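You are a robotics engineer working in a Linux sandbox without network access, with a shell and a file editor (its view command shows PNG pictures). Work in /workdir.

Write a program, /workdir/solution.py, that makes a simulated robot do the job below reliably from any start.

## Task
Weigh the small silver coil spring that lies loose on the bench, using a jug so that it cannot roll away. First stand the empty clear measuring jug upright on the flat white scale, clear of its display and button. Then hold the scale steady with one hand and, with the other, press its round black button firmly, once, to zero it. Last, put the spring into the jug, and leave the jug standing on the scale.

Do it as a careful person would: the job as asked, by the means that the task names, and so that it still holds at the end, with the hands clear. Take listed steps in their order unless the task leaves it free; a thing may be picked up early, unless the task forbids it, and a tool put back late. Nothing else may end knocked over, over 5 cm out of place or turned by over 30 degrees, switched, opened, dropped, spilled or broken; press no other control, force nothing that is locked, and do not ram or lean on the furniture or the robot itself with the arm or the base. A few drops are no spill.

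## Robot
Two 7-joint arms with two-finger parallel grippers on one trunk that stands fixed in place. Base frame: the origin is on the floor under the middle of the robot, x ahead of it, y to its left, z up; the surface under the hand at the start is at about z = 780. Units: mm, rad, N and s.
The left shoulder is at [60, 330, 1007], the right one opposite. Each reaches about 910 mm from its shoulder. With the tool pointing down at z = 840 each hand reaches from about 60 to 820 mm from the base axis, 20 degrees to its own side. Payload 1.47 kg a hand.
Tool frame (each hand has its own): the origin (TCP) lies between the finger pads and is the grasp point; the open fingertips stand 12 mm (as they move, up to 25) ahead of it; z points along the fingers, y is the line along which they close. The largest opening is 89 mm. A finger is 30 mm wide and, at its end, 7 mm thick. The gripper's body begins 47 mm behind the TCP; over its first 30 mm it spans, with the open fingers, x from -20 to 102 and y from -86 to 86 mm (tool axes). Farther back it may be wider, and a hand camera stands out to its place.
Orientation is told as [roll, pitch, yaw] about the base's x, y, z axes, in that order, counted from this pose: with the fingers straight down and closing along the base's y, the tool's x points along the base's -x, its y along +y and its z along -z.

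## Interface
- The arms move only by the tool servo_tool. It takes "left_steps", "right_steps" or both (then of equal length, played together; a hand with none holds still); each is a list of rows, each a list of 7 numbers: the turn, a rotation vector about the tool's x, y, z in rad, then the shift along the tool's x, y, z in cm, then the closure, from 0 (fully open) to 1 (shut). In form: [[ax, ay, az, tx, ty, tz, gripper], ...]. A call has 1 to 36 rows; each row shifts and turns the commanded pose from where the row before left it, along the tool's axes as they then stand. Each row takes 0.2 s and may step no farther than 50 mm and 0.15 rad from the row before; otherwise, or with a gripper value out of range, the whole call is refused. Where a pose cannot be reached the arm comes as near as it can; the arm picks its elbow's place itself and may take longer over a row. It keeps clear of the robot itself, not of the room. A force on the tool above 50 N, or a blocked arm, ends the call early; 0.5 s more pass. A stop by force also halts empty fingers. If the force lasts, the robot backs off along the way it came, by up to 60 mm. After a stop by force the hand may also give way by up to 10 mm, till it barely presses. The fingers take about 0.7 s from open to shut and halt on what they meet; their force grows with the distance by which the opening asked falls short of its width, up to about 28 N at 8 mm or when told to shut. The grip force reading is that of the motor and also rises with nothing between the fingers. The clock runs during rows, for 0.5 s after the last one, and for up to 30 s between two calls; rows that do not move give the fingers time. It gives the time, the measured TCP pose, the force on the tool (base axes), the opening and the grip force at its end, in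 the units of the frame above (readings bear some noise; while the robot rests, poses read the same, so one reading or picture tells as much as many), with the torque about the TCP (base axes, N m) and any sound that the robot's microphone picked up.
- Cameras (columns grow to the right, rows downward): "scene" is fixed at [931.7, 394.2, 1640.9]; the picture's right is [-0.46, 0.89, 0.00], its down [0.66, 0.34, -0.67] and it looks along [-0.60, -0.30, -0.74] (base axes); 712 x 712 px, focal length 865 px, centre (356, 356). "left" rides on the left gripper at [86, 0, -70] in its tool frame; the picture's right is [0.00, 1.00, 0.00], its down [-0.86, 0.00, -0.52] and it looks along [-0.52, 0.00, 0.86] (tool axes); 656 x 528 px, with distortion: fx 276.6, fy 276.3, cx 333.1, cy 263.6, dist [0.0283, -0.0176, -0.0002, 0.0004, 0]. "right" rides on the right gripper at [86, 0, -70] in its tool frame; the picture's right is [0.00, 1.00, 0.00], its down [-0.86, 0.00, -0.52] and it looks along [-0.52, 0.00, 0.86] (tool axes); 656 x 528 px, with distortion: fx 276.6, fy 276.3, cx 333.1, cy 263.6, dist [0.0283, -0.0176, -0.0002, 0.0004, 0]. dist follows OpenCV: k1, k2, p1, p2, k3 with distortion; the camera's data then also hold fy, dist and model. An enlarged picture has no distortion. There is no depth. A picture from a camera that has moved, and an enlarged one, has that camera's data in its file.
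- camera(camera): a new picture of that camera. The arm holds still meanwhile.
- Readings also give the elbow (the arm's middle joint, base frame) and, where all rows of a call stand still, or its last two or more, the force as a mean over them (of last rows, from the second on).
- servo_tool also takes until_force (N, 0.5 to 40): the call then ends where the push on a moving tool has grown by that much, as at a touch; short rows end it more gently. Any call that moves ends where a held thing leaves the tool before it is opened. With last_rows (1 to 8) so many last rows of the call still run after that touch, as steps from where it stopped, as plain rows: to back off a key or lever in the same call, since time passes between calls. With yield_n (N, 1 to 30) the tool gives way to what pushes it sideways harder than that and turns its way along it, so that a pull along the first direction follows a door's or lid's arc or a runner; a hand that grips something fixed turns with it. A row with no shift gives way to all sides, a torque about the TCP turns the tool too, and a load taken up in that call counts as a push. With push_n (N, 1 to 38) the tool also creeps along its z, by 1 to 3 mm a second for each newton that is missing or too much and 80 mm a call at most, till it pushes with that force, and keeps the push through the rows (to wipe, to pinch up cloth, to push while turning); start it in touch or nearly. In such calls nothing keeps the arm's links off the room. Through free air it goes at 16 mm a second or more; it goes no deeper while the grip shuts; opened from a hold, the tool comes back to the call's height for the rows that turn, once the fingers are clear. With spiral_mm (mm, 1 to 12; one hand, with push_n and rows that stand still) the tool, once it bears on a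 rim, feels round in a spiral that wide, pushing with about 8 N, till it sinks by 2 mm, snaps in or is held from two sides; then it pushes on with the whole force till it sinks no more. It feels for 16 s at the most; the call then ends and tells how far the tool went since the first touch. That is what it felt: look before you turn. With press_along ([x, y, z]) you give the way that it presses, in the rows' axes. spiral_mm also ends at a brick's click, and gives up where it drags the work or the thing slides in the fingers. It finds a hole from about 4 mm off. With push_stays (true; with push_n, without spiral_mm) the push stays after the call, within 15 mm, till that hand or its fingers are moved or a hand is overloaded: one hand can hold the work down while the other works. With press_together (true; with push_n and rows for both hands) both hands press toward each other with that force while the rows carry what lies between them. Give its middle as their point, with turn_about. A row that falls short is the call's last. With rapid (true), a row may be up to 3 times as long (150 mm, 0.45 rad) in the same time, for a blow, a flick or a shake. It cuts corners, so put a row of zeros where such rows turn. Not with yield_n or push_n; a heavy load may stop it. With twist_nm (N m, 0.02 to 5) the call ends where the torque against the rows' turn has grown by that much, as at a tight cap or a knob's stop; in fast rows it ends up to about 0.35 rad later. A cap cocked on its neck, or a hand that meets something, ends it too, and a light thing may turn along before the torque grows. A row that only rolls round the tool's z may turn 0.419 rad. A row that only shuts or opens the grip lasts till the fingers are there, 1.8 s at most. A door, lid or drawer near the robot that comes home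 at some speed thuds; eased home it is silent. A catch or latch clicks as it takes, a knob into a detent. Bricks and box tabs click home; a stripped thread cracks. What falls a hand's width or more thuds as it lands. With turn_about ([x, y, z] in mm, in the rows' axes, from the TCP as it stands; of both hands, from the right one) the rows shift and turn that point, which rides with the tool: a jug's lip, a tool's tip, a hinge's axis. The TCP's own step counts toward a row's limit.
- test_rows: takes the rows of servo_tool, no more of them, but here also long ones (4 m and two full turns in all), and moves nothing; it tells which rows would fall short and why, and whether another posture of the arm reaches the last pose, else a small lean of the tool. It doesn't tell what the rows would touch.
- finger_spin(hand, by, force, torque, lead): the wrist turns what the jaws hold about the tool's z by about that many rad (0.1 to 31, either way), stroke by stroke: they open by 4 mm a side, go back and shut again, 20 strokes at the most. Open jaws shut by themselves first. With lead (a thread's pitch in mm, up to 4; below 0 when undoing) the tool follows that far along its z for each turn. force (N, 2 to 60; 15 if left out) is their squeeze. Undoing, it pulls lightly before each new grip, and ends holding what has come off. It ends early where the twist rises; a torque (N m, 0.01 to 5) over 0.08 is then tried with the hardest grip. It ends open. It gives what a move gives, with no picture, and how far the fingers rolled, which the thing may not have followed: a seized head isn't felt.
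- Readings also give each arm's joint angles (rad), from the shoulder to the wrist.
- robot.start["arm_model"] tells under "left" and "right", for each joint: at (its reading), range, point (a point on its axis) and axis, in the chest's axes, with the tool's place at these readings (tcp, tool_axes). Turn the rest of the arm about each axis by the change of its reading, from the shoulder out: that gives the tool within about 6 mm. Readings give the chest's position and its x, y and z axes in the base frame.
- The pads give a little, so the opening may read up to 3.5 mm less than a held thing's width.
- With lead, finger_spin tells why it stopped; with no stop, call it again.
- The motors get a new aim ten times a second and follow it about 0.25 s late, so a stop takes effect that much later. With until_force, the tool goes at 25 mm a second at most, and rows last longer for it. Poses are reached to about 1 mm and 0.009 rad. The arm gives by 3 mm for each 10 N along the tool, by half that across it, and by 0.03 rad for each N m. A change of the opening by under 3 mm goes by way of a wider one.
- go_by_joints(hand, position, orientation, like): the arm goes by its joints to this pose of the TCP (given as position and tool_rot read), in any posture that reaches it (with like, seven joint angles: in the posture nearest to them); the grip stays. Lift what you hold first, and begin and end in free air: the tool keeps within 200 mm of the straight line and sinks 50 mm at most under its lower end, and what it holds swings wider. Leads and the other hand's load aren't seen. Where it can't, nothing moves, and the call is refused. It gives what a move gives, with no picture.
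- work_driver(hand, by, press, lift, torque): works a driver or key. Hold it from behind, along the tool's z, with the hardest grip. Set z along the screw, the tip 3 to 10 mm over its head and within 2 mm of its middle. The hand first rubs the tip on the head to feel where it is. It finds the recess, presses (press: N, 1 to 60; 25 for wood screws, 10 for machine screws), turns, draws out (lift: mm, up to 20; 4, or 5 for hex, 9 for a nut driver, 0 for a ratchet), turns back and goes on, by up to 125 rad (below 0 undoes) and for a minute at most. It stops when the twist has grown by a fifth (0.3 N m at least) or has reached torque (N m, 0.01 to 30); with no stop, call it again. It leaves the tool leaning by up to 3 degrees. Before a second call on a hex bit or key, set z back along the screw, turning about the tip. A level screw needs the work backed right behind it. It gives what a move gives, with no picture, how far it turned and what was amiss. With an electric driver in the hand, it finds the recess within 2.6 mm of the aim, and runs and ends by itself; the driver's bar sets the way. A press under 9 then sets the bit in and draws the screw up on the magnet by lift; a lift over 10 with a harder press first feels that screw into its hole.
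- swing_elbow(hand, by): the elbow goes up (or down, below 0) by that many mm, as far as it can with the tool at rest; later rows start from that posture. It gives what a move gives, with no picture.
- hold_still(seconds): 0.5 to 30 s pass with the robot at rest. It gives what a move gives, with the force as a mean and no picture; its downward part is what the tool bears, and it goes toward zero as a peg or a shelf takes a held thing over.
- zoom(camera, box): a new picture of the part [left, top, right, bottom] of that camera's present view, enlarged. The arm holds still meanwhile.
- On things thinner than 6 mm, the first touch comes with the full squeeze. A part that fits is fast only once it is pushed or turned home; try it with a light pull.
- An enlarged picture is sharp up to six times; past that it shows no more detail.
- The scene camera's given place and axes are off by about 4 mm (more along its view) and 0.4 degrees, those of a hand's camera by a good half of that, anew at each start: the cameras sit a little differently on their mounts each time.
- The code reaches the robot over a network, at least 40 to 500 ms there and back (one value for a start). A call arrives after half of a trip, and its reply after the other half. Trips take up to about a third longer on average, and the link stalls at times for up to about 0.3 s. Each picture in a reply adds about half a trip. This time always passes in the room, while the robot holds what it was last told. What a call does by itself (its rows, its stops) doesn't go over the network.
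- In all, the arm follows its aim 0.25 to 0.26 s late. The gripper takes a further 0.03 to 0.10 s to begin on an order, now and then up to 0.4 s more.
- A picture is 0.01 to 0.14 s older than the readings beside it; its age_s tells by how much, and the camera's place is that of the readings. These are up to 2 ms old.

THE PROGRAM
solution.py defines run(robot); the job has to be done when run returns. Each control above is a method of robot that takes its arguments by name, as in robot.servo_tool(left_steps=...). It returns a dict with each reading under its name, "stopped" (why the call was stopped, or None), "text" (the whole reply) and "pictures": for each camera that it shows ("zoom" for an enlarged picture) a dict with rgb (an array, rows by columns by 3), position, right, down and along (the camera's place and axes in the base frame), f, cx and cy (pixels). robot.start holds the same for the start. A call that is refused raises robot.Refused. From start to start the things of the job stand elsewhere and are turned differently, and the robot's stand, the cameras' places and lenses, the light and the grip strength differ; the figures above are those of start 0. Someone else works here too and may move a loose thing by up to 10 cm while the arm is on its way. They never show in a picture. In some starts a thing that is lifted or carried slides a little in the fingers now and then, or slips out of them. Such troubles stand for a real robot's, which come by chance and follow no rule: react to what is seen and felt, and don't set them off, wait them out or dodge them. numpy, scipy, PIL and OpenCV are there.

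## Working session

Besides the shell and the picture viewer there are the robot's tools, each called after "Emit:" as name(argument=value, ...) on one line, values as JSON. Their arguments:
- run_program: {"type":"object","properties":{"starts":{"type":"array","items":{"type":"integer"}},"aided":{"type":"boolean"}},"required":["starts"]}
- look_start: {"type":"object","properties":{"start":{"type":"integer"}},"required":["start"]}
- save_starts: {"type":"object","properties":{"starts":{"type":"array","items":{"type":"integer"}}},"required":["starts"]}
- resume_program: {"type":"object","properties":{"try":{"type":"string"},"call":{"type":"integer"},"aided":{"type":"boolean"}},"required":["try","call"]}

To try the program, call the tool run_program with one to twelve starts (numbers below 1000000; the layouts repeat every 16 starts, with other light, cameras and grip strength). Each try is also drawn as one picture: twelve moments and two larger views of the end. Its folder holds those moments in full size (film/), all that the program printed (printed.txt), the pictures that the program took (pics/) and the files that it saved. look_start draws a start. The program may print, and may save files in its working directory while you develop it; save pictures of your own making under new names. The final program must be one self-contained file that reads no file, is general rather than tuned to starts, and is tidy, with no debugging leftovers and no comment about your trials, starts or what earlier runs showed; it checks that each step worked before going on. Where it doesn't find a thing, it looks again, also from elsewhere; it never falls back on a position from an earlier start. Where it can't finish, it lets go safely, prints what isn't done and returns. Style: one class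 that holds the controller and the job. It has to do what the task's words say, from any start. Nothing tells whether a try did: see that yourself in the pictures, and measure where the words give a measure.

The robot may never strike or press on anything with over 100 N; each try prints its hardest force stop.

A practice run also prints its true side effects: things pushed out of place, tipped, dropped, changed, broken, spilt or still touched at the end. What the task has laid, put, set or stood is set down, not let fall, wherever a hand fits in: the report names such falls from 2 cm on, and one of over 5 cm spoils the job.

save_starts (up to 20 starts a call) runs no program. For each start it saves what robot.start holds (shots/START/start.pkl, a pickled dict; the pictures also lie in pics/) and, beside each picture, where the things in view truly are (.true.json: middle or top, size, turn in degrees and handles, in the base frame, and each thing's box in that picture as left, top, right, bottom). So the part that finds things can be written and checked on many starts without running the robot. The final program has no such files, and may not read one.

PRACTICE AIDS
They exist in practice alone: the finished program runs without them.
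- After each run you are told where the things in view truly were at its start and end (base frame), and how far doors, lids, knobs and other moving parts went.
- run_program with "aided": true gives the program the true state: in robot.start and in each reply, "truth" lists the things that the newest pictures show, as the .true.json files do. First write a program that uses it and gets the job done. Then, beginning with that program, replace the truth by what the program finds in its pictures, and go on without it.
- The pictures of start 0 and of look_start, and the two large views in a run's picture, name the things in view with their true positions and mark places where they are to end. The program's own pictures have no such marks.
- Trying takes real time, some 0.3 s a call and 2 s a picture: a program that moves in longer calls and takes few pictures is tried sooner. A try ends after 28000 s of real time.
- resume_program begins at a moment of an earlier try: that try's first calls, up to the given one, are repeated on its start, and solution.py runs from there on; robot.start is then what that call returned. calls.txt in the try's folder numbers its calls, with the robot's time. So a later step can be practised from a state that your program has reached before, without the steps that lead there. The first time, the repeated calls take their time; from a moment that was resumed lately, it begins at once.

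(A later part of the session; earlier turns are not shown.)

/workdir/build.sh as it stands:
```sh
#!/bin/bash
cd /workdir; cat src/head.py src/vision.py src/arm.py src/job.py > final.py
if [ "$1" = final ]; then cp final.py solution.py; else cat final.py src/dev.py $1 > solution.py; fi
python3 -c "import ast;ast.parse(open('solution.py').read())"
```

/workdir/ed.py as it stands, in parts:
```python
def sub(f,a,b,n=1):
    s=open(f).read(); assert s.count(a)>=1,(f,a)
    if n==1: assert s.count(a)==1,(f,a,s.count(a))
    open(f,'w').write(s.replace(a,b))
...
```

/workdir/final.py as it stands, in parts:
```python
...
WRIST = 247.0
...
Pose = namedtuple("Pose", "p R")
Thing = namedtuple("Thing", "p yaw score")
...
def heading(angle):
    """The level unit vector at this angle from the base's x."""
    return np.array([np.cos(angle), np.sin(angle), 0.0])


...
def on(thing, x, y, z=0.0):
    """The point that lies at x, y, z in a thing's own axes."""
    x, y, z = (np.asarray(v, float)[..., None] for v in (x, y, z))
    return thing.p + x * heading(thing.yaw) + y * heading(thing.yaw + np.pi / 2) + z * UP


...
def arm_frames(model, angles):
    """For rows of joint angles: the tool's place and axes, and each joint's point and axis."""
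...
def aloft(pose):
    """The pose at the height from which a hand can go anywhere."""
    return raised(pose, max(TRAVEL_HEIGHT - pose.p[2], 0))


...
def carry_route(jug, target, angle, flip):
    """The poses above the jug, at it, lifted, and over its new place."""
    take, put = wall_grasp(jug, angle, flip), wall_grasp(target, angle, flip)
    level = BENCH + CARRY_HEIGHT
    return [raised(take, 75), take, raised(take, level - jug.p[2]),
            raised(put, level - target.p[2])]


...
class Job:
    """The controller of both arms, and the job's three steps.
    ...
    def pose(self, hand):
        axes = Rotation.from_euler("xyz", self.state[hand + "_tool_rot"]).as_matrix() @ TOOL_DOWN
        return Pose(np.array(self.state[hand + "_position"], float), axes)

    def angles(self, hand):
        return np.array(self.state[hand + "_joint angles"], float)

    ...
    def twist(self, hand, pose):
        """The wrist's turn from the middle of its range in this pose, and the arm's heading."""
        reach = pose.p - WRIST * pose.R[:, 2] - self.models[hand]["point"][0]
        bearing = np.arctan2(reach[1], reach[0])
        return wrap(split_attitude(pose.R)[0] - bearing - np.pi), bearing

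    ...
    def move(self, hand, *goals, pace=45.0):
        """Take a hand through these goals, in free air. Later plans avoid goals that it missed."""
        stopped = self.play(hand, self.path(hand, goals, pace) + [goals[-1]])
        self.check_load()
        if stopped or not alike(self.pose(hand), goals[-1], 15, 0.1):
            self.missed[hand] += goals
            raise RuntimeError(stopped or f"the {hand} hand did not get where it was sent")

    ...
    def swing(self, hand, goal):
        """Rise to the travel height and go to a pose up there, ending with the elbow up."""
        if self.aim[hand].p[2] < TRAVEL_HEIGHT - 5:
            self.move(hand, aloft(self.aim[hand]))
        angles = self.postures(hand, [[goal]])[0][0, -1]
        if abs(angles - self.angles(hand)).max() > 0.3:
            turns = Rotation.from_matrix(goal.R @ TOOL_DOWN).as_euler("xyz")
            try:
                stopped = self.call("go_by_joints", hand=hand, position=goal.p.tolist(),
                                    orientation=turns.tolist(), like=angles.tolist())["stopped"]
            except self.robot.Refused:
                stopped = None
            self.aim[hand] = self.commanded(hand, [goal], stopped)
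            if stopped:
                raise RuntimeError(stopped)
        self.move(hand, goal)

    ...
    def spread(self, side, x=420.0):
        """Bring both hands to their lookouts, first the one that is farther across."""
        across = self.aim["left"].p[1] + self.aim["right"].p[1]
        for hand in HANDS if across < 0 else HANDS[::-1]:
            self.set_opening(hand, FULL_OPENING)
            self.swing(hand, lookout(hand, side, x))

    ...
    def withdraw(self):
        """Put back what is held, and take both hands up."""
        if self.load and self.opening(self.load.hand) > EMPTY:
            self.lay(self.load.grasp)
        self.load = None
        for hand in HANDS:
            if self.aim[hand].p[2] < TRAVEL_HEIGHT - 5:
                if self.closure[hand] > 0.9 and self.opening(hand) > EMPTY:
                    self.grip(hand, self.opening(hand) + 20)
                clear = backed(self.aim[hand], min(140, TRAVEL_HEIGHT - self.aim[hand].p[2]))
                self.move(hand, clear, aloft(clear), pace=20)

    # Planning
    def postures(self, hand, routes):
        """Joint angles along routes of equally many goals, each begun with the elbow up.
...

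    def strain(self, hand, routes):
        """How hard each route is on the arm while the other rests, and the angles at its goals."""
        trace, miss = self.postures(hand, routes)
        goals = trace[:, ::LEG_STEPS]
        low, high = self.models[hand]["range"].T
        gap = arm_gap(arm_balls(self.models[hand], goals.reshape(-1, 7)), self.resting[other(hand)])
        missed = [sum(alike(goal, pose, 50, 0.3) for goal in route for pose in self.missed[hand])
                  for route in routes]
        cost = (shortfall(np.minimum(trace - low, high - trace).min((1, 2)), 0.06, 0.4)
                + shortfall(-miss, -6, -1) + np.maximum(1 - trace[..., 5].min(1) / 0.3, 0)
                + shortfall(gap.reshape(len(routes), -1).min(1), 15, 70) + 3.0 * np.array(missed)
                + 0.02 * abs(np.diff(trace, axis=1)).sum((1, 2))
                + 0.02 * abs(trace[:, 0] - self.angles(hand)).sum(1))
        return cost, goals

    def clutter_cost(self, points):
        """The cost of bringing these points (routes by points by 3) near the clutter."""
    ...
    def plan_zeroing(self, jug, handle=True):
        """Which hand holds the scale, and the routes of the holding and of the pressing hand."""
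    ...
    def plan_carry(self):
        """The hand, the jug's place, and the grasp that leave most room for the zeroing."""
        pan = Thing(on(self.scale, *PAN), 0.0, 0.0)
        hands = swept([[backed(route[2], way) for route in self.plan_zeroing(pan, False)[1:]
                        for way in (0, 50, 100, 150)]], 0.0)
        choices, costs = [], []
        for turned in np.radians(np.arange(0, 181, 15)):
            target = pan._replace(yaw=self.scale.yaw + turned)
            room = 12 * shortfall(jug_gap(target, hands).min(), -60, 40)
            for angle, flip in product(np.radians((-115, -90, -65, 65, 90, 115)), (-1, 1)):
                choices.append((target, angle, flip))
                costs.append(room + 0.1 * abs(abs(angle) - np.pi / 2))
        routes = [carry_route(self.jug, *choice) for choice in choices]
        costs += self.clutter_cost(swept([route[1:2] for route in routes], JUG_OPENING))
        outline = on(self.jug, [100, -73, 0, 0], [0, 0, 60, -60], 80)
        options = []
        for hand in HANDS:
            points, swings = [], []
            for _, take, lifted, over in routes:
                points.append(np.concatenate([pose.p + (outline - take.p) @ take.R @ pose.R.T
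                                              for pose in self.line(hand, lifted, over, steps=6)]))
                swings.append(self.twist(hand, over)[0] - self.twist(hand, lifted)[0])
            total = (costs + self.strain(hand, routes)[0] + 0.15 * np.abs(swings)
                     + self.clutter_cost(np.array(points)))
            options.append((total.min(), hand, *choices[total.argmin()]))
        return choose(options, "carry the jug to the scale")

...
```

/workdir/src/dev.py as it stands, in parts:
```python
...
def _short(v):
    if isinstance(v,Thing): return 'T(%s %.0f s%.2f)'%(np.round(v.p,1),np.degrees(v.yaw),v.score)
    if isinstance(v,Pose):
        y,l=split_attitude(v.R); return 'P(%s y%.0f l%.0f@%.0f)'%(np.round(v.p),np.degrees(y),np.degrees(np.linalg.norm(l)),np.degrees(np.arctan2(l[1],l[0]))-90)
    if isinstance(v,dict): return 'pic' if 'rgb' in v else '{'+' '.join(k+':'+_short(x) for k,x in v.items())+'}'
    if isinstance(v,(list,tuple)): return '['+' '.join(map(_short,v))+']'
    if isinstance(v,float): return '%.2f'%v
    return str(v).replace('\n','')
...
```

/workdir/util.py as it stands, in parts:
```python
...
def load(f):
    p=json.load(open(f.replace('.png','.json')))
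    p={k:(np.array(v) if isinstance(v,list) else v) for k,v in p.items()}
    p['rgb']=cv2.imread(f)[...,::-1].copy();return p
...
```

Emit:
resume_program(try="033_start31099", call=46)

```text
start 31099: the program ran to its end; ended at 79 s after 4 calls; force stops 0; side effects: none; picture: runs/034_start31099/film.png
truly, at the start (base frame, mm): measuring jug middle [495.0, 372.0, 852.0], turned 50.0 degrees; parts scale pan top [568.0, 16.0, 798.0], turned -117.0 degrees; parts scale middle [552.0, 24.0, 789.0], turned -117.0 degrees; parts scale tare button middle [450.0, 13.0, 799.0], slid to -0.0 (shut 0.0, open 2.0); coil spring middle [602.0, -246.0, 791.0], turned -102.0 degrees; thread tape spool middle [500.0, -198.0, 787.0], turned -90.0 degrees
truly, at the end (base frame, mm): measuring jug middle [576.0, 28.0, 870.0], turned 46.0 degrees; parts scale pan top [568.0, 16.0, 798.0], turned -116.0 degrees; parts scale middle [552.0, 24.0, 789.0], turned -116.0 degrees; parts scale tare button middle [450.0, 13.0, 799.0], slid to -0.0 (shut 0.0, open 2.0); coil spring middle [602.0, -246.0, 791.0], turned -102.0 degrees; thread tape spool middle [500.0, -198.0, 787.0], turned -90.0 degrees; inner red case latch middle [741.0, 326.0, 864.0], turned to 0.0 degrees (shut 0.0, open 110.0)
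truly, parts that move: parts scale tare button slides from 0 (shut) to 2 (open) mm: -0 at the start, -0 to -0 on the way, -0 at the end; inner red case latch turns from 0 (shut) to 110 (open) degrees: 0 at the start, 0 to 0 on the way, 0 at the end; outer red case latch turns from 0 (shut) to 110 (open) degrees: 0 at the start, 0 to 0 on the way, 0 at the end; red case lid turns from 0 (shut) to 100 (open) degrees: -0 at the start, -0 to -0 on the way, -0 at the end
START time: 77.4
left_position: [613.2, -22.6, 985.4]
left_tool_rot: [-0.087, 0.003, -2.299]
left_contact_force: [-0.2, 0.1, 0.0]
left_moment: [0.0, 0.01, -0.01]
left_opening: 42.1
left_grip_force: 0.1
left_joint angles: [0.508, 0.901, 0.188, 0.642, -0.159, 1.693, 1.461]
left_elbow: [282.6, 193.0, 1149.5]
right_position: [382.4, -449.7, 1155.6]
right_tool_rot: [0.0, 0.541, 3.14]
right_contact_force: [0.5, 0.2, -0.4]
right_moment: [0.05, 0.01, 0.01]
right_opening: 88.9
right_grip_force: 0.0
right_joint angles: [-0.529, -0.822, 0.01, 2.358, 0.293, 1.141, -0.578]
right_elbow: [-93.2, -238.5, 1243.4]
left joints allow a turn about the tool's z of: [4.538, -1.571]
chest position: [0.0, 0.0, 1006.9]
chest axes: [[1.0, 0.0, 0.0], [0.0, 1.0, 0.0], [0.0, 0.0, 1.0]]
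[[-3.05  3.05]
 [-2.02  2.06]
 [-3.05  3.05]
 [-0.05  3.16]
 [-3.05  3.05]
 [-1.66  3.11]
 [-3.05  3.05]]
angles [ 0.51  0.9   0.19  0.64 -0.16  1.69  1.46] pose P([613. -23. 985.] y-132 l5@-44)
left hand would fall short: row 2, 3, 4, 5 (row 2: the arm is stretched; short by 13.0 mm and 0.0 rad; no clear posture reaches the last pose from here; it does with the tool turned by [0.035, -0.524, -0.035] rad about the base axes)
time: 79.2
left_position: [612.8, -23.7, 995.9]
left_tool_rot: [-0.089, 0.002, -2.299]
left_contact_force: [0.6, -1.1, 0.6]
left_moment: [-0.02, -0.01, 0.03]
left_opening: 42.1
left_grip_force: 0.0
left_joint angles: [0.552, 1.049, 0.134, 0.335, -0.133, 1.848, 1.436]
left_elbow: [294.5, 175.4, 1107.7]
left hand out of reach, approached as far as the arm can: row 2 (row 2: the arm is stretched; short by 13.0 mm and 0.0 rad)
right_position: [382.4, -449.8, 1155.6]
right_tool_rot: [0.0, 0.541, 3.14]
right_contact_force: [-0.1, -0.8, -0.1]
right_moment: [-0.03, 0.0, 0.0]
right_opening: 88.9
right_grip_force: 0.0
right_joint angles: [-0.529, -0.822, 0.01, 2.358, 0.293, 1.141, -0.578]
right_elbow: [-93.2, -238.5, 1243.4]
left joints allow a turn about the tool's z of: [4.538, -1.571]
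chest position: [0.0, 0.0, 1006.9]
chest axes: [[1.0, 0.0, 0.0], [0.0, 1.0, 0.0], [0.0, 0.0, 1.0]]
```

```bash
cd /workdir && cat > src/probe4.py <<'EOF'

def run(robot):
    print(robot.start['left_position'], robot.start['left_contact_force'], robot.start['stopped'])
EOF
./build.sh src/probe4.py
```

```text
(no output)
```

Emit:
resume_program(try="033_start31099", call=16)

```text
start 31099: the program ran to its end; ended at 29 s after 0 calls; force stops 0; side effects: none; picture: runs/035_start31099/film.png
truly, at the start (base frame, mm): measuring jug middle [495.0, 372.0, 852.0], turned 50.0 degrees; parts scale pan top [568.0, 16.0, 798.0], turned -117.0 degrees; parts scale middle [552.0, 24.0, 789.0], turned -117.0 degrees; parts scale tare button middle [450.0, 13.0, 799.0], slid to -0.0 (shut 0.0, open 2.0); coil spring middle [602.0, -246.0, 791.0], turned -102.0 degrees; thread tape spool middle [500.0, -198.0, 787.0], turned -90.0 degrees
truly, at the end (base frame, mm): measuring jug middle [440.0, 365.0, 852.0], turned 50.0 degrees; parts scale pan top [568.0, 16.0, 798.0], turned -117.0 degrees; parts scale middle [552.0, 24.0, 789.0], turned -117.0 degrees; parts scale tare button middle [450.0, 13.0, 799.0], slid to -0.0 (shut 0.0, open 2.0); coil spring middle [602.0, -246.0, 791.0], turned -102.0 degrees; inner red case latch middle [741.0, 326.0, 864.0], turned to 0.0 degrees (shut 0.0, open 110.0); outer red case latch middle [736.0, 585.0, 864.0], turned to 0.0 degrees (shut 0.0, open 110.0); red case lid middle [858.0, 458.0, 893.0], turned to -0.0 degrees (shut 0.0, open 100.0); steel case middle [840.0, 458.0, 821.0], turned -89.0 degrees
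truly, parts that move: parts scale tare button slides from 0 (shut) to 2 (open) mm: -0 at the start, -0 to -0 on the way, -0 at the end; inner red case latch turns from 0 (shut) to 110 (open) degrees: 0 at the start, 0 to 0 on the way, 0 at the end; outer red case latch turns from 0 (shut) to 110 (open) degrees: 0 at the start, 0 to 0 on the way, 0 at the end; red case lid turns from 0 (shut) to 100 (open) degrees: -0 at the start, -0 to -0 on the way, -0 at the end
[440.1, 397.6, 959.1] [-0.2, 0.1, 0.0] None
```

```bash
cd /workdir && cat > t23.py <<'EOF'
import pickle, numpy as np
from final import *
np.set_printoptions(suppress=True,precision=2,linewidth=200)
st=pickle.load(open('shots/11/start.pkl','rb'))
class R: start=st
j=Job(R)
m=j.models['left']
print(m['point'],m['chest'])
for e in (1.4,1.0,0.8,0.642,0.5,0.4,0.335,0.2,0,-0.05):
    a=np.array([[0.552, 1.049, 0.134, e, -0.133, 1.848, 1.436]])
    p,ax,pts,_=arm_frames(m,a)
    w=p[0]-WRIST*ax[0][:,2]
    print(e,p[0],np.linalg.norm(w-pts[0,1]).round(1),np.linalg.norm(pts[0,5]-pts[0,1]).round(1),np.linalg.norm(w-pts[0,5]).round(1),np.linalg.norm(w-pts[0,0]).round(1))
print(pts[0])
EOF
python3 t23.py; ls shots | tr '\n' ' '; grep -l plan_carry t*.py; grep -h "stretched" runs/*/log.txt | cut -c1-250 | head -20
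```

```text
[[ 60.  330.    0. ]
 [ 60.  330.    0. ]
 [ 24.3 516.7 223. ]
 [ 61.3 491.3 250.2]
 [306.4 332.8 445.4]
 [306.4 332.8 445.4]
 [365.1 284.7 348.4]] [  -0.     0.2 1006.8]
1.4 [359.13 119.01 724.96] 617.2 569.9 75.9 617.2
1.0 [478.81  42.77 788.27] 676.6 620.0 75.9 676.6
0.8 [529.96  13.66 839.56] 696.7 636.0 75.9 696.7
0.642 [564.39  -4.   887.65] 707.8 644.1 75.9 707.8
0.5 [590.04 -15.43 935.5 ] 714.1 648.0 75.9 714.1
0.4 [604.8  -20.83 971.29] 716.5 648.8 75.9 716.5
0.335 [612.85 -23.13 995.29] 717.1 648.5 75.9 717.1
0.2 [ 625.5   -24.82 1046.47] 716.0 645.6 75.9 716.0
0 [ 633.79  -19.64 1123.93] 708.6 636.0 75.9 708.6
-0.05 [ 633.88  -16.93 1143.29] 705.7 632.6 75.9 705.7
[[  60.    330.2  1006.8 ]
 [  60.    330.2  1006.8 ]
 [ 276.33  196.99 1152.81]
 [ 294.72  177.43 1107.72]
 [ 511.25   58.9  1357.45]
 [ 511.25   58.9  1357.45]
 [ 597.17    6.22 1286.67]]
0 1 10 11 12 13 14 15 16 17 18 19 2 3 4 5 6 7 8 9 t16.py
```

```bash
cd /workdir && cat t16.py; cat ed.py; cat util.py | head -40
```

```text
"""offline planning on all layouts from the truth"""
import pickle,re,glob,json,time,sys
exec(open('final.py').read())
np.set_printoptions(suppress=True,precision=2,linewidth=200)
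from util import data
class R: pass
D=data()
def sh(v):
    y,l=split_attitude(v.R); return 'P(%s y%.0f l%.0f@%.0f)'%(np.round(v.p),np.degrees(y),np.degrees(np.linalg.norm(l)),np.degrees(np.arctan2(l[1],l[0]))-90)
_c=choose
def choose(o,w):
    o=list(o)
    print('[%.1f]'%min(x[0] for x in o),end=' '); return _c(o,w)
L={}
for f in sorted(glob.glob('runs/01[0156]_start*/log.txt')):
    t=open(f).read(); m=[re.search(k+r' \[(.*?)\] y(\S+) t',t) for k in('ing jug','s scale',' spring')]
    if all(m): L[int(f.split('start')[1].split('/')[0])%16]=[(np.array(eval(x.group(1))),np.radians(float(x.group(2)))) for x in m]
for k,(ju,sc,sp) in sorted(L.items()):
    r=R(); r.start=pickle.load(open('shots/%d/start.pkl'%k,'rb')); j=Job(r)
    j.clutter=[np.full((141,451),1e3)]*2
    j.scale=Thing(sc[0]+9*UP,sc[1],1); j.jug=Thing(ju[0]-13.5*heading(ju[1])-72*UP,ju[1],1)
    print(k,end=' ');t=time.time()
    h,tg,a,f=j.plan_carry(); j.jug=tg
    ho,hr,pr=j.plan_zeroing(tg)
    p=j.plan_pick(Thing(sp[0],sp[1],1)); c,ax=j.rate_drops(p[0])
    print(h,ho,sh(hr[2]),sh(pr[2]),p[0],np.array(p[1]),'drop %.1f'%c,sh(drop_route(j.jug,ax)[2])[-14:],'%.0fs'%(time.time()-t))
def sub(f,a,b,n=1):
    s=open(f).read(); assert s.count(a)>=1,(f,a)
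    if n==1: assert s.count(a)==1,(f,a,s.count(a))
    open(f,'w').write(s.replace(a,b))
def between(f,a,b,new):
    s=open(f).read(); assert s.count(a)==1,(f,a,s.count(a)); i=s.index(a); k=s.index(b,i+1) if b else len(s)
    open(f,'w').write(s[:i]+new+s[k:])
H,V,A,J='src/head.py','src/vision.py','src/arm.py','src/job.py'
import json,cv2,numpy as np,glob,pickle
from base import proj
from mont import mont
def load(f):
    p=json.load(open(f.replace('.png','.json')))
    p={k:(np.array(v) if isinstance(v,list) else v) for k,v in p.items()}
    p['rgb']=cv2.imread(f)[...,::-1].copy();return p
def rect(pic,c,z,half,res,yaw=0):
    g=np.arange(-half,half+res/2,res);U,V=np.meshgrid(g,-g);a=np.radians(yaw)
    P=np.stack([c[0]+U*np.cos(a)-V*np.sin(a),c[1]+U*np.sin(a)+V*np.cos(a),0*U+z],-1)
    uv=proj(pic,P).astype(np.float32)
    return cv2.remap(pic['rgb'],uv[...,0],uv[...,1],cv2.INTER_CUBIC)
def grid(im,res,step=10):
    im=im.copy();n=im.shape[0]//2
    for k in range(-30,31):
        d=int(round(k*step/res))
        if abs(d)<=n:
            L=8 if k%5==0 else 3
            cv2.line(im,(n+d,n-L),(n+d,n+L),(255,0,0),1);cv2.line(im,(n-L,n+d),(n+L,n+d),(255,0,0),1)
    return im
def bgr(i):return np.ascontiguousarray(i[...,::-1])
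def data():
    out={}
    for f in glob.glob('runs/00[78]_start*/data.pkl'):
        out[int(f.split('start')[1].split('/')[0])]=pickle.load(open(f,'rb'))
    return dict(sorted(out.items()))
def ortho(pic,x0,x1,y0,y1,z,res):
    X,Y=np.meshgrid(np.arange(x0,x1,res),np.arange(y0,y1,res),indexing='ij')
    uv=proj(pic,np.stack([X,Y,0*X+z],-1)).astype(np.float32)
    return cv2.remap(pic['rgb'],uv[...,0],uv[...,1],cv2.INTER_CUBIC)
```

```bash
cd /workdir && cp -r src src_v4 && cp final.py old_final.py && python3 - <<'EOF'
from ed import *
sub(J,'''            total = (costs + self.strain(hand, routes)[0] + 0.15 * np.abs(swings)
                     + self.clutter_cost(np.array(points)))
''','''            strain = self.strain(hand, [[aloft(way[0]), *way, aloft(way[-1])] for way in routes])[0]
            total = costs + strain + 0.15 * np.abs(swings) + self.clutter_cost(np.array(points))
''')
sub(J,'''            self.move(hand, aloft(self.aim[hand]))
        angles''','''            self.move(hand, self.drawn_in(hand, aloft(self.aim[hand])))
        angles''')
sub(J,'''                self.move(hand, clear, aloft(clear), pace=20)
''','''                way = [self.drawn_in(hand, pose) for pose in (clear, aloft(clear))]
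                self.move(hand, *way, pace=20)
''')
sub(J,'''    def strain(self, hand, routes):
''','''    def drawn_in(self, hand, pose):
        """The pose itself, or one nearer to the shoulder if the arm is too short for it."""
        outward = heading(self.twist(hand, pose)[1])
        poses = [Pose(pose.p - way * outward, pose.R) for way in (0, 25, 50, 75)]
        return poses[np.argmax(self.postures(hand, [[near] for near in poses])[1] < 4)]

    def strain(self, hand, routes):
''')
EOF
./build.sh final
cat > t24.py <<'EOF'
"""old and new carry plan on all layouts, with things displaced"""
import pickle,re,glob,time,sys,importlib,numpy as np
from multiprocessing import Pool
import old_final as O, final as N
np.set_printoptions(suppress=True,precision=1,linewidth=200)
class R: pass
L={}
for f in sorted(glob.glob('runs/01[0156]_start*/log.txt')):
    t=open(f).read(); m=[re.search(k+r' \[(.*?)\] y(\S+) t',t) for k in('ing jug','s scale',' spring')]
    if all(m): L[int(f.split('start')[1].split('/')[0])%16]=[(np.array(eval(x.group(1))),np.radians(float(x.group(2)))) for x in m]
def one(a):
    k,n=a; ju,sc,sp=L[k]; rng=np.random.default_rng(k*100+n)
    d=[np.zeros(3),np.zeros(3)]
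    if n: d[n%2]=rng.uniform(50,100)*N.heading(rng.uniform(-np.pi,np.pi))
    out='%2d %d jug %s sc %s'%(k,n,(ju[0]+d[0])[:2],(sc[0]+d[1])[:2])
    for M in (O,N):
        r=R(); r.start=pickle.load(open('shots/%d/start.pkl'%k,'rb')); j=M.Job(r)
        j.clutter=[np.full((141,451),1e3)]*2
        j.scale=M.Thing(sc[0]+9*M.UP+d[1],sc[1],1); j.jug=M.Thing(ju[0]-13.5*M.heading(ju[1])-72*M.UP+d[0],ju[1],1)
        t=time.process_time()
        try:
            h,tg,an,f=j.plan_carry(); rt=M.carry_route(j.jug,tg,an,f)
            ms=j.postures(h,[[M.aloft(rt[0])],[M.aloft(rt[3])]])[1]
            out+=' | %s t%.0f a%.0f f%d miss %s %.1fs'%(h[0],np.degrees(tg.yaw-sc[1]),np.degrees(an),f,ms,time.process_time()-t)
        except RuntimeError as e: out+=' | FAIL '+str(e)[24:]
    return out
with Pool(4) as p:
    for o in p.imap(one,[(k,n) for k in sorted(L) for n in range(5)]): print(o)
EOF
nproc; OMP_NUM_THREADS=1 python3 t24.py
```

```text
2
 0 0 jug [562. 341.] sc [457.  18.] | l t180 a-90 f1 miss [0. 0.] 1.5s | l t180 a-90 f1 miss [0. 0.] 1.6s
 0 1 jug [562. 341.] sc [385.   41.1] | l t180 a-90 f1 miss [0. 0.] 1.6s | l t180 a-90 f1 miss [0. 0.] 1.7s
 0 2 jug [580.9 280.8] sc [457.  18.] | l t180 a-90 f1 miss [0. 0.] 1.6s | l t180 a-90 f1 miss [0. 0.] 1.7s
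 0 3 jug [562. 341.] sc [452.5 -36.1] | l t180 a-90 f1 miss [0. 0.] 1.5s | l t180 a-90 f1 miss [0. 0.] 1.6s
 0 4 jug [658.9 347.9] sc [457.  18.] | l t180 a-90 f1 miss [0.2 0. ] 1.5s | l t180 a-90 f1 miss [0.2 0. ] 1.6s
 1 0 jug [432. 341.] sc [500.  85.] | l t165 a-90 f1 miss [0. 0.] 1.5s | l t165 a-90 f1 miss [0. 0.] 1.8s
 1 1 jug [432. 341.] sc [561.7   9.9] | l t165 a-90 f1 miss [0.  0.2] 1.5s | l t165 a-90 f1 miss [0.  0.2] 1.6s
 1 2 jug [481.7 370.8] sc [500.  85.] | l t165 a-65 f1 miss [0. 0.] 1.6s | l t165 a-65 f1 miss [0. 0.] 1.8s
 1 3 jug [432. 341.] sc [489.5  20.2] | l t150 a-90 f1 miss [0. 0.] 1.6s | l t150 a-90 f1 miss [0. 0.] 1.6s
 1 4 jug [464.7 426.9] sc [500.  85.] | l t165 a-65 f1 miss [0. 0.] 1.5s | l t165 a-65 f1 miss [0. 0.] 1.6s
 2 0 jug [600. 339.] sc [519.  63.] | l t15 a90 f-1 miss [0. 0.] 1.6s | l t15 a90 f-1 miss [0. 0.] 1.7s
 2 1 jug [600. 339.] sc [615.9  85.7] | FAIL hold the scale and press its button | FAIL hold the scale and press its button
 2 2 jug [663.1 315.7] sc [519.  63.] | l t15 a90 f-1 miss [0. 0.] 1.5s | l t15 a90 f-1 miss [0. 0.] 1.7s
 2 3 jug [600. 339.] sc [568.7 -10.9] | l t15 a90 f-1 miss [0. 0.] 1.5s | l t15 a90 f-1 miss [0. 0.] 1.6s
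 2 4 jug [570.8 410.1] sc [519.  63.] | l t15 a90 f-1 miss [0. 0.] 1.5s | l t15 a90 f-1 miss [0. 0.] 1.7s
 3 0 jug [489. 197.] sc [ 530. -173.] | l t0 a-90 f-1 miss [0.  0.1] 1.5s | l t0 a-90 f-1 miss [0.  0.1] 1.8s
 3 1 jug [489. 197.] sc [ 508.5 -239.6] | l t180 a65 f-1 miss [0.  0.8] 1.6s | l t180 a65 f-1 miss [0.  0.8] 1.8s
 3 2 jug [513.  281.6] sc [ 530. -173.] | l t180 a90 f-1 miss [0.  0.1] 1.6s | l t180 a90 f-1 miss [0.  0.1] 1.8s
 3 3 jug [489. 197.] sc [ 582.6 -203.3] | r t0 a90 f-1 miss [135.5   0. ] 1.6s | r t0 a65 f-1 miss [0.1 0. ] 1.7s
 3 4 jug [426.1 243.4] sc [ 530. -173.] | l t180 a90 f-1 miss [0.  0.1] 1.5s | l t180 a90 f-1 miss [0.  0.1] 1.7s
 4 0 jug [532. 490.] sc [474. 113.] | l t45 a-65 f1 miss [0. 0.] 1.5s | l t45 a-90 f-1 miss [0. 0.] 1.8s
 4 1 jug [532. 490.] sc [537.4  56.9] | l t60 a-90 f-1 miss [0. 0.] 1.6s | l t60 a-90 f-1 miss [0. 0.] 1.7s
 4 2 jug [489.  536.4] sc [474. 113.] | l t45 a-90 f-1 miss [0. 0.] 1.6s | l t45 a-90 f-1 miss [0. 0.] 1.7s
 4 3 jug [532. 490.] sc [419.6 135.5] | l t45 a-65 f1 miss [0. 0.] 1.6s | l t45 a-90 f-1 miss [0. 0.] 1.7s
 4 4 jug [594.3 470.8] sc [474. 113.] | l t60 a90 f1 miss [0. 0.] 1.5s | l t60 a90 f1 miss [0. 0.] 1.7s
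 5 0 jug [601. 414.] sc [567. 179.] | l t180 a90 f-1 miss [0. 0.] 1.6s | l t180 a90 f-1 miss [0. 0.] 1.8s
 5 1 jug [601. 414.] sc [630.8 255.7] | l t180 a90 f-1 miss [0. 0.] 1.6s | l t180 a90 f-1 miss [0. 0.] 1.7s
 5 2 jug [642.  374.5] sc [567. 179.] | l t180 a90 f-1 miss [0. 0.] 1.6s | l t180 a90 f-1 miss [0. 0.] 1.7s
 5 3 jug [601. 414.] sc [565.9 108.4] | l t180 a90 f-1 miss [0. 0.] 1.6s | l t180 a90 f-1 miss [0. 0.] 1.7s
 5 4 jug [550.9 406.4] sc [567. 179.] | l t180 a90 f-1 miss [0. 0.] 1.6s | l t180 a90 f-1 miss [0. 0.] 1.7s
 6 0 jug [538. 629.] sc [454. 197.] | l t0 a90 f-1 miss [0. 0.] 1.6s | l t0 a90 f-1 miss [0. 0.] 1.7s
 6 1 jug [538. 629.] sc [362.7 195.4] | l t0 a90 f-1 miss [0. 0.] 1.5s | l t0 a90 f-1 miss [0. 0.] 1.6s
 6 2 jug [489.7 670.3] sc [454. 197.] | l t0 a90 f-1 miss [0. 0.] 1.4s | l t0 a90 f-1 miss [0. 0.] 1.7s
 6 3 jug [538. 629.] sc [497.8 156.1] | l t0 a90 f-1 miss [0. 0.] 1.5s | l t0 a90 f-1 miss [0. 0.] 1.6s
 6 4 jug [476.5 626.4] sc [454. 197.] | l t0 a90 f-1 miss [0. 0.] 1.5s | l t0 a90 f-1 miss [0. 0.] 1.6s
 7 0 jug [492. 349.] sc [450. -50.] | l t15 a-90 f-1 miss [0. 0.] 1.5s | l t15 a-90 f-1 miss [0. 0.] 1.7s
 7 1 jug [492. 349.] sc [357.8 -22.6] | l t0 a90 f1 miss [0. 0.] 1.6s | l t0 a90 f1 miss [0. 0.] 1.7s
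 7 2 jug [471.8 296.7] sc [450. -50.] | l t15 a-90 f-1 miss [0. 0.] 1.6s | l t15 a-90 f-1 miss [0. 0.] 1.8s
 7 3 jug [492. 349.] sc [437.6  22. ] | l t15 a-90 f-1 miss [0. 0.] 1.6s | l t15 a-90 f-1 miss [0. 0.] 1.7s
 7 4 jug [445.3 399.9] sc [450. -50.] | l t0 a-90 f-1 miss [0. 0.] 1.6s | l t0 a-90 f-1 miss [0. 0.] 1.8s
 8 0 jug [592. 261.] sc [492. -40.] | l t0 a-90 f-1 miss [0. 0.] 1.6s | l t0 a-90 f-1 miss [0. 0.] 1.7s
 8 1 jug [592. 261.] sc [508.7 -91.4] | l t0 a-90 f-1 miss [0. 0.] 1.5s | l t0 a-90 f-1 miss [0. 0.] 1.8s
 8 2 jug [676.2 207.3] sc [492. -40.] | l t0 a-90 f-1 miss [0. 0.] 1.6s | l t0 a-90 f-1 miss [0. 0.] 1.9s
 8 3 jug [592. 261.] sc [569.2 -36.3] | l t0 a-90 f-1 miss [0. 0.] 1.6s | l t0 a-90 f-1 miss [0. 0.] 1.8s
 8 4 jug [624.5 347.3] sc [492. -40.] | l t0 a-90 f-1 miss [0. 0.] 1.5s | l t0 a-90 f-1 miss [0. 0.] 1.7s
 9 0 jug [551. 475.] sc [606.  59.] | l t180 a90 f-1 miss [0. 0.] 1.5s | l t180 a90 f-1 miss [0. 0.] 1.7s
 9 1 jug [551. 475.] sc [526.6  92.4] | l t180 a90 f-1 miss [0. 0.] 1.7s | l t180 a90 f-1 miss [0. 0.] 1.8s
 9 2 jug [500.3 507.2] sc [606.  59.] | l t180 a90 f-1 miss [0. 0.] 1.7s | l t180 a90 f-1 miss [0. 0.] 1.7s
 9 3 jug [551. 475.] sc [627.  111.3] | l t180 a90 f-1 miss [0. 0.] 1.6s | l t180 a90 f-1 miss [0. 0.] 1.9s
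 9 4 jug [596.3 520.9] sc [606.  59.] | l t180 a90 f-1 miss [0. 0.] 1.6s | l t180 a-90 f1 miss [0. 0.] 1.7s
10 0 jug [490. 393.] sc [484. 136.] | l t180 a90 f1 miss [0. 0.] 1.7s | l t180 a90 f1 miss [0. 0.] 1.8s
10 1 jug [490. 393.] sc [403.8 128.1] | l t180 a90 f1 miss [0. 0.] 1.5s | l t180 a90 f1 miss [0. 0.] 1.7s
10 2 jug [533.1 339. ] sc [484. 136.] | l t180 a90 f1 miss [0. 0.] 1.6s | l t180 a90 f1 miss [0. 0.] 1.7s
10 3 jug [490. 393.] sc [486.5  76.7] | l t180 a90 f1 miss [0. 0.] 1.5s | l t180 a90 f1 miss [0. 0.] 1.7s
10 4 jug [455.8 356.5] sc [484. 136.] | l t180 a90 f1 miss [0. 0.] 1.5s | l t180 a90 f1 miss [0. 0.] 1.7s
11 0 jug [495. 372.] sc [552.  24.] | l t165 a-90 f1 miss [0.  8.7] 1.5s | l t165 a90 f-1 miss [0. 0.] 1.7s
11 1 jug [495. 372.] sc [466.8 -16.7] | l t150 a-90 f1 miss [0. 0.] 1.5s | l t150 a-90 f1 miss [0. 0.] 1.8s
11 2 jug [422. 347.] sc [552.  24.] | l t165 a-90 f1 miss [0.  8.7] 1.5s | l t165 a90 f-1 miss [0. 0.] 1.7s
11 3 jug [495. 372.] sc [554.2  85.4] | l t165 a-90 f1 miss [0. 0.] 1.5s | l t165 a-90 f1 miss [0. 0.] 1.6s
11 4 jug [441.6 367.8] sc [552.  24.] | l t165 a-90 f1 miss [0.  8.7] 1.6s | l t165 a90 f-1 miss [0. 0.] 1.7s
12 0 jug [607. 457.] sc [521. 210.] | l t45 a-90 f1 miss [0. 0.] 1.6s | l t45 a-90 f1 miss [0. 0.] 1.7s
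12 1 jug [607. 457.] sc [497.8 141.6] | l t30 a-90 f1 miss [0. 0.] 1.5s | l t30 a-90 f1 miss [0. 0.] 1.6s
12 2 jug [636.2 413.6] sc [521. 210.] | l t45 a-90 f1 miss [0. 0.] 1.5s | l t45 a-90 f1 miss [0. 0.] 1.6s
12 3 jug [607. 457.] sc [563.6 241.6] | l t45 a-90 f1 miss [0. 0.] 1.6s | l t45 a-90 f1 miss [0. 0.] 1.6s
12 4 jug [560.6 386.7] sc [521. 210.] | l t45 a90 f-1 miss [0. 0.] 1.5s | l t45 a90 f-1 miss [0. 0.] 1.7s
13 0 jug [638. 337.] sc [598.  82.] | l t180 a-90 f-1 miss [0. 0.] 1.5s | l t180 a90 f1 miss [0. 0.] 1.6s
13 1 jug [638. 337.] sc [566.8 123. ] | l t180 a90 f1 miss [0. 0.] 1.5s | l t180 a90 f1 miss [0. 0.] 1.6s
13 2 jug [670.  405.4] sc [598.  82.] | l t180 a90 f1 miss [0. 0.] 1.5s | l t180 a90 f1 miss [0. 0.] 1.7s
13 3 jug [638. 337.] sc [543.7  19.2] | l t180 a90 f1 miss [0. 0.] 1.5s | l t180 a90 f1 miss [0. 0.] 1.6s
13 4 jug [583.5 364.9] sc [598.  82.] | l t180 a-90 f-1 miss [0. 0.] 1.5s | l t180 a-90 f-1 miss [0. 0.] 1.7s
14 0 jug [607. 515.] sc [570. -14.] | l t0 a-90 f1 miss [0.1 0.1] 1.5s | l t0 a-90 f1 miss [0.1 0.1] 1.6s
14 1 jug [607. 515.] sc [600.9 -96. ] | l t0 a90 f-1 miss [0. 0.] 1.5s | l t0 a90 f-1 miss [0. 0.] 1.7s
14 2 jug [672.9 484.3] sc [570. -14.] | l t0 a90 f-1 miss [0. 0.] 1.5s | l t0 a90 f-1 miss [0. 0.] 1.7s
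14 3 jug [607. 515.] sc [526.5 -68.3] | l t0 a-90 f1 miss [0.1 0.1] 1.5s | l t0 a-90 f1 miss [0.1 0.1] 1.7s
14 4 jug [666.9 524.5] sc [570. -14.] | l t0 a90 f-1 miss [0. 0.] 1.5s | l t0 a90 f-1 miss [0. 0.] 1.6s
15 0 jug [488. 362.] sc [448. -48.] | l t180 a90 f1 miss [0. 0.] 1.5s | l t180 a90 f1 miss [0. 0.] 1.7s
15 1 jug [488. 362.] sc [390.3 -41.6] | l t180 a90 f1 miss [0. 0.] 1.5s | l t180 a90 f1 miss [0. 0.] 1.8s
15 2 jug [566.4 387.2] sc [448. -48.] | l t180 a-90 f-1 miss [0. 0.] 1.5s | l t180 a-90 f-1 miss [0. 0.] 1.7s
15 3 jug [488. 362.] sc [507.6  27.5] | l t180 a90 f1 miss [0. 0.] 1.5s | l t180 a90 f1 miss [0. 0.] 1.7s
15 4 jug [567.2 363.8] sc [448. -48.] | l t180 a90 f1 miss [0. 0.] 1.5s | l t180 a-90 f-1 miss [0. 0.] 1.6s
```

```bash
cd /workdir && sed -i 's/for near in poses\])\[1\] < 4)\]/for near in poses])[1] < 2)]/' src/job.py && ./build.sh final && cat runs/0*/printed.txt | grep -E "^(place_jug|zero_scale|put_spring|leave|calibrate)" | sort | uniq -c | sort -rn | cut -c1-160 | head -30
python3 - <<'EOF'
import glob,re,numpy as np
for f in sorted(glob.glob('runs/0*_start*/log.txt')):
    t=open(f).read(); out=[]
    for k in('ing jug','s scale',' spring'):
        ps=[np.array(eval(x)) for x in re.findall(k+r' (\[.*?\]) y',t)]
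        if not ps: continue
        for a,b in zip(ps,ps[1:]):
            if abs(a[2]-b[2])<1 and a[2]==ps[0][2] and np.linalg.norm(a-b)>15: out.append('%s %s->%s'%(k,a[:2],b[:2]))
    if out: print(f[5:-8],*out)
EOF
```

```text
     26 place_jug: the jug is no longer where it was
     20 put_spring: there is no free way to reach into the jug
     14 put_spring: the spring is no longer where it was
     12 zero_scale: the display does not show zero
     12 put_spring: probe slip
     12 place_jug: probe slip
      5 put_spring: the spring was not found
      5 place_jug: the left hand did not get where it was sent
      4 zero_scale: the right hand did not get where it was sent
      4 place_jug: a finger met the jug's rim
      3 zero_scale: the scale is no longer where it was
      2 zero_scale: the jug is no longer where it was
      2 place_jug: the scale is out of sight
      1 zero_scale: the holding hand finds no firm support
      1 put_spring: there is no free way to grasp the spring
      1 place_jug: the jug has slid down in the fingers
      1 place_jug: the jug does not stand right on the pan
009_start0 ing jug [562. 341.]->[550. 275.]
011_start1 ing jug [432. 341.]->[458. 281.]
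011_start4 ing jug [532. 490.]->[621. 528.]
011_start5 ing jug [601. 414.]->[571. 465.]
011_start8 ing jug [592. 261.]->[592. 205.]
015_start1 ing jug [432. 341.]->[464. 253.]
016_start21 ing jug [601. 414.]->[657. 385.] ing jug [657. 385.]->[673. 377.]
016_start26 ing jug [490. 393.]->[530. 437.] ing jug [530. 437.]->[553. 463.]
016_start27 ing jug [495. 372.]->[482. 290.]
016_start31 ing jug [488. 362.]->[482. 304.] ing jug [482. 304.]->[479. 273.]
019_start49 ing jug [432. 341.]->[461. 250.]  spring [ 596. -290.]->[ 491. -434.]
019_start51 ing jug [489. 197.]->[504. 110.] ing jug [504. 110.]->[485. 201.]
019_start52 ing jug [532. 490.]->[597. 508.]
019_start55 ing jug [491. 349.]->[475. 261.]
019_start58  spring [ 442. -350.]->[ 527. -226.]
027_start64 ing jug [562. 341.]->[587. 419.] ing jug [587. 419.]->[555. 303.]  spring [ 475. -201.]->[ 493. -259.]
027_start66 ing jug [605. 338.]->[588. 391.]  spring [ 635. -329.]->[668. -53.]
027_start69 ing jug [601. 414.]->[634. 363.]  spring [368. 154.]->[368. 121.]
027_start71 ing jug [492. 349.]->[472. 173.]  spring [ 570. -223.]->[ 546. -200.]
027_start75 ing jug [495. 372.]->[526. 233.]  spring [ 602. -246.]->[ 714. -215.]
027_start78 ing jug [607. 516.]->[577. 360.]
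028_start65 ing jug [432. 341.]->[471. 297.]  spring [ 595. -290.]->[ 551. -148.]
028_start67  spring [ 487. -402.]->[452.  98.]
028_start70  spring [ 493. -188.]->[450. -99.]
028_start74  spring [ 442. -350.]->[ 449. -149.]
```

```bash
cd /workdir && cat > t25.py <<'EOF'
"""zeroing plan over a grid of scale poses"""
import pickle,re,glob,time,sys,numpy as np
from multiprocessing import Pool
import final as M
class R: pass
L={}
for f in sorted(glob.glob('runs/01[0156]_start*/log.txt')):
    t=open(f).read(); m=[re.search(k+r' \[(.*?)\] y(\S+) t',t) for k in('ing jug','s scale',' spring')]
    if all(m): L[int(f.split('start')[1].split('/')[0])%16]=[(np.array(eval(x.group(1))),np.radians(float(x.group(2)))) for x in m]
print(*['%d:%s y%.0f'%(k,v[1][0][:2],np.degrees(v[1][1])) for k,v in sorted(L.items())])
st=pickle.load(open('shots/2/start.pkl','rb'))
cost=[0]
_c=M.choose
def ch(o,w):
    o=list(o); cost[0]=min(x[0] for x in o); return _c(o,w)
M.choose=ch
def one(a):
    x,y=a; out='%d %4d '%(x,y)
    for yaw in range(-180,180,30):
        r=R(); r.start=st; j=M.Job(r)
        j.clutter=[np.full((141,451),1e3)]*2
        j.scale=M.Thing(np.array([x,y,798.]),np.radians(yaw),1)
        try: j.plan_zeroing(M.Thing(M.on(j.scale,*M.PAN),0.,0.),False); out+=' %5.1f'%cost[0]
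        except RuntimeError as e: out+='  FAIL'
    return out
print(' '*9,*['%5d'%y for y in range(-180,180,30)])
with Pool(2) as p:
    for o in p.imap(one,[(x,y) for x in (420,500,560,620,680) for y in (-200,0,120,240)]): print(o)
EOF
OMP_NUM_THREADS=1 python3 t25.py
```

```text
0:[457.  18.] y174 1:[500.  85.] y-161 2:[519.  63.] y52 3:[ 530. -173.] y-82 4:[474. 113.] y-80 5:[567. 179.] y-128 6:[454. 197.] y-133 7:[450. -50.] y-90 8:[492. -40.] y-112 9:[606.  59.] y-33 10:[484. 136.] y61 11:[552.  24.] y-117 12:[521. 210.] y174 13:[598.  82.] y158 14:[570. -14.] y104 15:[448. -48.] y37
           -180  -150  -120   -90   -60   -30     0    30    60    90   120   150
420 -200    0.9   0.9   1.0   1.8   1.1   1.0   1.0   1.0   0.8   0.9   1.2   0.9
420    0    0.9   1.0   0.9   1.1   0.9   1.0   1.0   1.0   0.9   0.9   1.0   1.1
420  120    1.1   1.2   1.0   0.9   0.9   0.9   1.0   1.0   1.0   0.9   0.9   1.1
420  240    1.1   1.4   1.2   1.0   0.9   0.9   1.0   1.1   1.4   0.9   0.9   1.0
500 -200    0.9   0.9   1.0   1.3   1.2   1.0   0.9   1.0   0.9   1.1   1.1   0.9
500    0    0.9   0.9   1.0   1.3   0.9   1.0   0.9   1.0   1.2   0.9   1.0   1.0
500  120    1.0   1.0   1.0   1.2   0.9   0.9   1.0   1.1   1.2   0.9   0.9   1.0
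500  240    1.0   1.0   1.2   1.2   0.9   0.9   1.0   1.2   1.3   0.9   0.9   1.0
560 -200    0.9   0.9   1.2   1.2   1.3   1.0   1.0   1.1   1.2   1.3   1.2   0.9
560    0    0.9   0.9   1.1   1.2   1.1   1.0   1.0   1.1   1.5   1.1   1.0   1.0
560  120    1.0   0.9   1.1   1.2   1.1   1.0   1.0   1.2   1.6   1.0   0.9   1.0
560  240    1.0   0.9   1.3   1.2   1.1   0.9   1.0   1.5   1.4   1.0   0.9   1.0
620 -200    0.9   0.9   1.3   1.2   1.3   1.0   1.0   1.2  FAIL  FAIL   1.2   1.0
620    0    0.9   0.9   1.2   1.2   1.2   1.0   1.0   1.3  FAIL   1.2   1.1   1.0
620  120    1.0   1.0   1.2   1.2   1.2   1.0   1.1   1.5  FAIL   1.2   0.9   1.0
620  240    1.0   1.0   1.3   1.2   1.2   1.0   1.1   3.0  FAIL   1.2   1.0   1.0
680 -200    0.9   1.1   1.4   1.2   1.3   1.1   1.1   1.5  FAIL  FAIL   1.3   1.0
680    0    0.9   1.0   1.2   1.2   1.2   1.0   1.1   1.5  FAIL   1.6   1.1   1.0
680  120    1.0   1.1   1.2   1.2   1.2   1.1   1.1  FAIL  FAIL   1.4   1.1   1.0
680  240    1.0   1.2   1.3   1.2   1.2   1.2   3.7  FAIL  FAIL   1.7   1.1   1.0
```

```bash
cd /workdir && cat > src/probe4.py <<'EOF'

def run(robot):
    j=Job(robot)
    print(_short(j.pose('left')))
    j.withdraw()
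    print('withdrawn',_short(j.pose('left')),j.angles('left'))
    j.spread(330)
    print('spread',_short(j.pose('left')))
EOF
./build.sh src/probe4.py
```

```text
(no output)
```

Emit:
resume_program(try="033_start31099", call=45)

```text
start 31099: the program ran to its end; ended at 85 s after 7 calls; force stops 0; side effects: none; picture: runs/036_start31099/film.png
truly, at the start (base frame, mm): measuring jug middle [495.0, 372.0, 852.0], turned 50.0 degrees; parts scale pan top [568.0, 16.0, 798.0], turned -117.0 degrees; parts scale middle [552.0, 24.0, 789.0], turned -117.0 degrees; parts scale tare button middle [450.0, 13.0, 799.0], slid to -0.0 (shut 0.0, open 2.0); coil spring middle [602.0, -246.0, 791.0], turned -102.0 degrees; thread tape spool middle [500.0, -198.0, 787.0], turned -90.0 degrees
truly, at the end (base frame, mm): measuring jug middle [576.0, 28.0, 870.0], turned 45.0 degrees; parts scale pan top [568.0, 16.0, 798.0], turned -116.0 degrees; parts scale middle [552.0, 24.0, 789.0], turned -116.0 degrees; parts scale tare button middle [450.0, 13.0, 799.0], slid to -0.0 (shut 0.0, open 2.0); coil spring middle [602.0, -246.0, 791.0], turned -102.0 degrees; thread tape spool middle [500.0, -198.0, 787.0], turned -90.0 degrees
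truly, parts that move: parts scale tare button slides from 0 (shut) to 2 (open) mm: -0 at the start, -0 to -0 on the way, -0 at the end; inner red case latch turns from 0 (shut) to 110 (open) degrees: 0 at the start, 0 to 0 on the way, 0 at the end; red case lid turns from 0 (shut) to 100 (open) degrees: -0 at the start, -0 to -0 on the way, -0 at the end
P([610. -20. 927.] y-132 l5@-44)
withdrawn P([ 595.  -13. 1025.] y-132 l5@-44) [ 0.5   0.8   0.19  0.71 -0.15  1.73  1.46]
spread P([ 383.  330. 1156.] y180 l31@-180)
```

```bash
cd /workdir && ./build.sh final && python3 lint.py; md5sum solution.py; diff good_033.py solution.py; awk 'length>100' solution.py | wc -l; python3 -c "print([s%16 for s in (32108,33117,34126,35135,36011,37012,38003,39017)])"; cat fin.py
```

```text
undefined move pace
unused local swing None
3031ec654517cd19d986b011e9f9f3ee  solution.py
870c870
<             self.move(hand, aloft(self.aim[hand]))
---
>             self.move(hand, self.drawn_in(hand, aloft(self.aim[hand])))
928c928,929
<                 self.move(hand, clear, aloft(clear), pace=20)
---
>                 way = [self.drawn_in(hand, pose) for pose in (clear, aloft(clear))]
>                 self.move(hand, *way, pace=20)
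948a950,955
>     def drawn_in(self, hand, pose):
>         """The pose itself, or one nearer to the shoulder if the arm is too short for it."""
>         outward = heading(self.twist(hand, pose)[1])
>         poses = [Pose(pose.p - way * outward, pose.R) for way in (0, 25, 50, 75)]
>         return poses[np.argmax(self.postures(hand, [[near] for near in poses])[1] < 2)]
> 
1026,1027c1033,1034
<             total = (costs + self.strain(hand, routes)[0] + 0.15 * np.abs(swings)
<                      + self.clutter_cost(np.array(points)))
---
>             strain = self.strain(hand, [[aloft(way[0]), *way, aloft(way[-1])] for way in routes])[0]
>             total = costs + strain + 0.15 * np.abs(swings) + self.clutter_cost(np.array(points))
0
[12, 13, 14, 15, 11, 4, 3, 9]
"""fin.py RUN : for the clean build: display after zeroing and the last overhead view of each start"""
import sys,glob,cv2,numpy as np
exec(open('rl.py').read())
ims=[]
for run in sorted(glob.glob('runs/%s_start*'%sys.argv[1]),key=lambda r:int(r.split('start')[1])):
    fs=sorted(glob.glob(run+'/pics/*zoom.png')); sc=None; seq=[]; last=None; zero=None
    for f in fs:
        p=load(f); p['clear']=np.ones(p['rgb'].shape[:2],np.uint8); p['dist']=None
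        if abs(p['along'][2]+1)>0.05 or p['position'][2]<1100: continue
        s=find_scale(p,WORK_MIDDLE,WORK_HALF) if p['f']<900 else None
        if s:
            r=read_signs(p,s); seq.append(r); last=(p,s)
            if r=='0#' and zero is None: zero=(p,s)
    v=chart(last[0],last[1].p,(95,120),0.8,last[1].yaw); im=np.ascontiguousarray(np.rot90(v.rgb)[...,::-1]).astype(np.uint8)
    if zero:
        z=np.rot90(chart(zero[0],on(zero[1],*DISPLAY),(34,14),0.8,zero[1].yaw).rgb)[...,::-1]; im[:z.shape[0],-z.shape[1]:]=z
    cv2.putText(im,run.split('start')[1],(4,18),0,0.6,(0,0,255),2); ims.append(im)
    print(run[5:],seq,'hold_still',open(run+'/calls.txt').read().count('hold_still'))
while len(ims)%6: ims.append(ims[0]*0)
cv2.imwrite('m.png',np.vstack([np.hstack(ims[i:i+6]) for i in range(0,len(ims),6)]))
```

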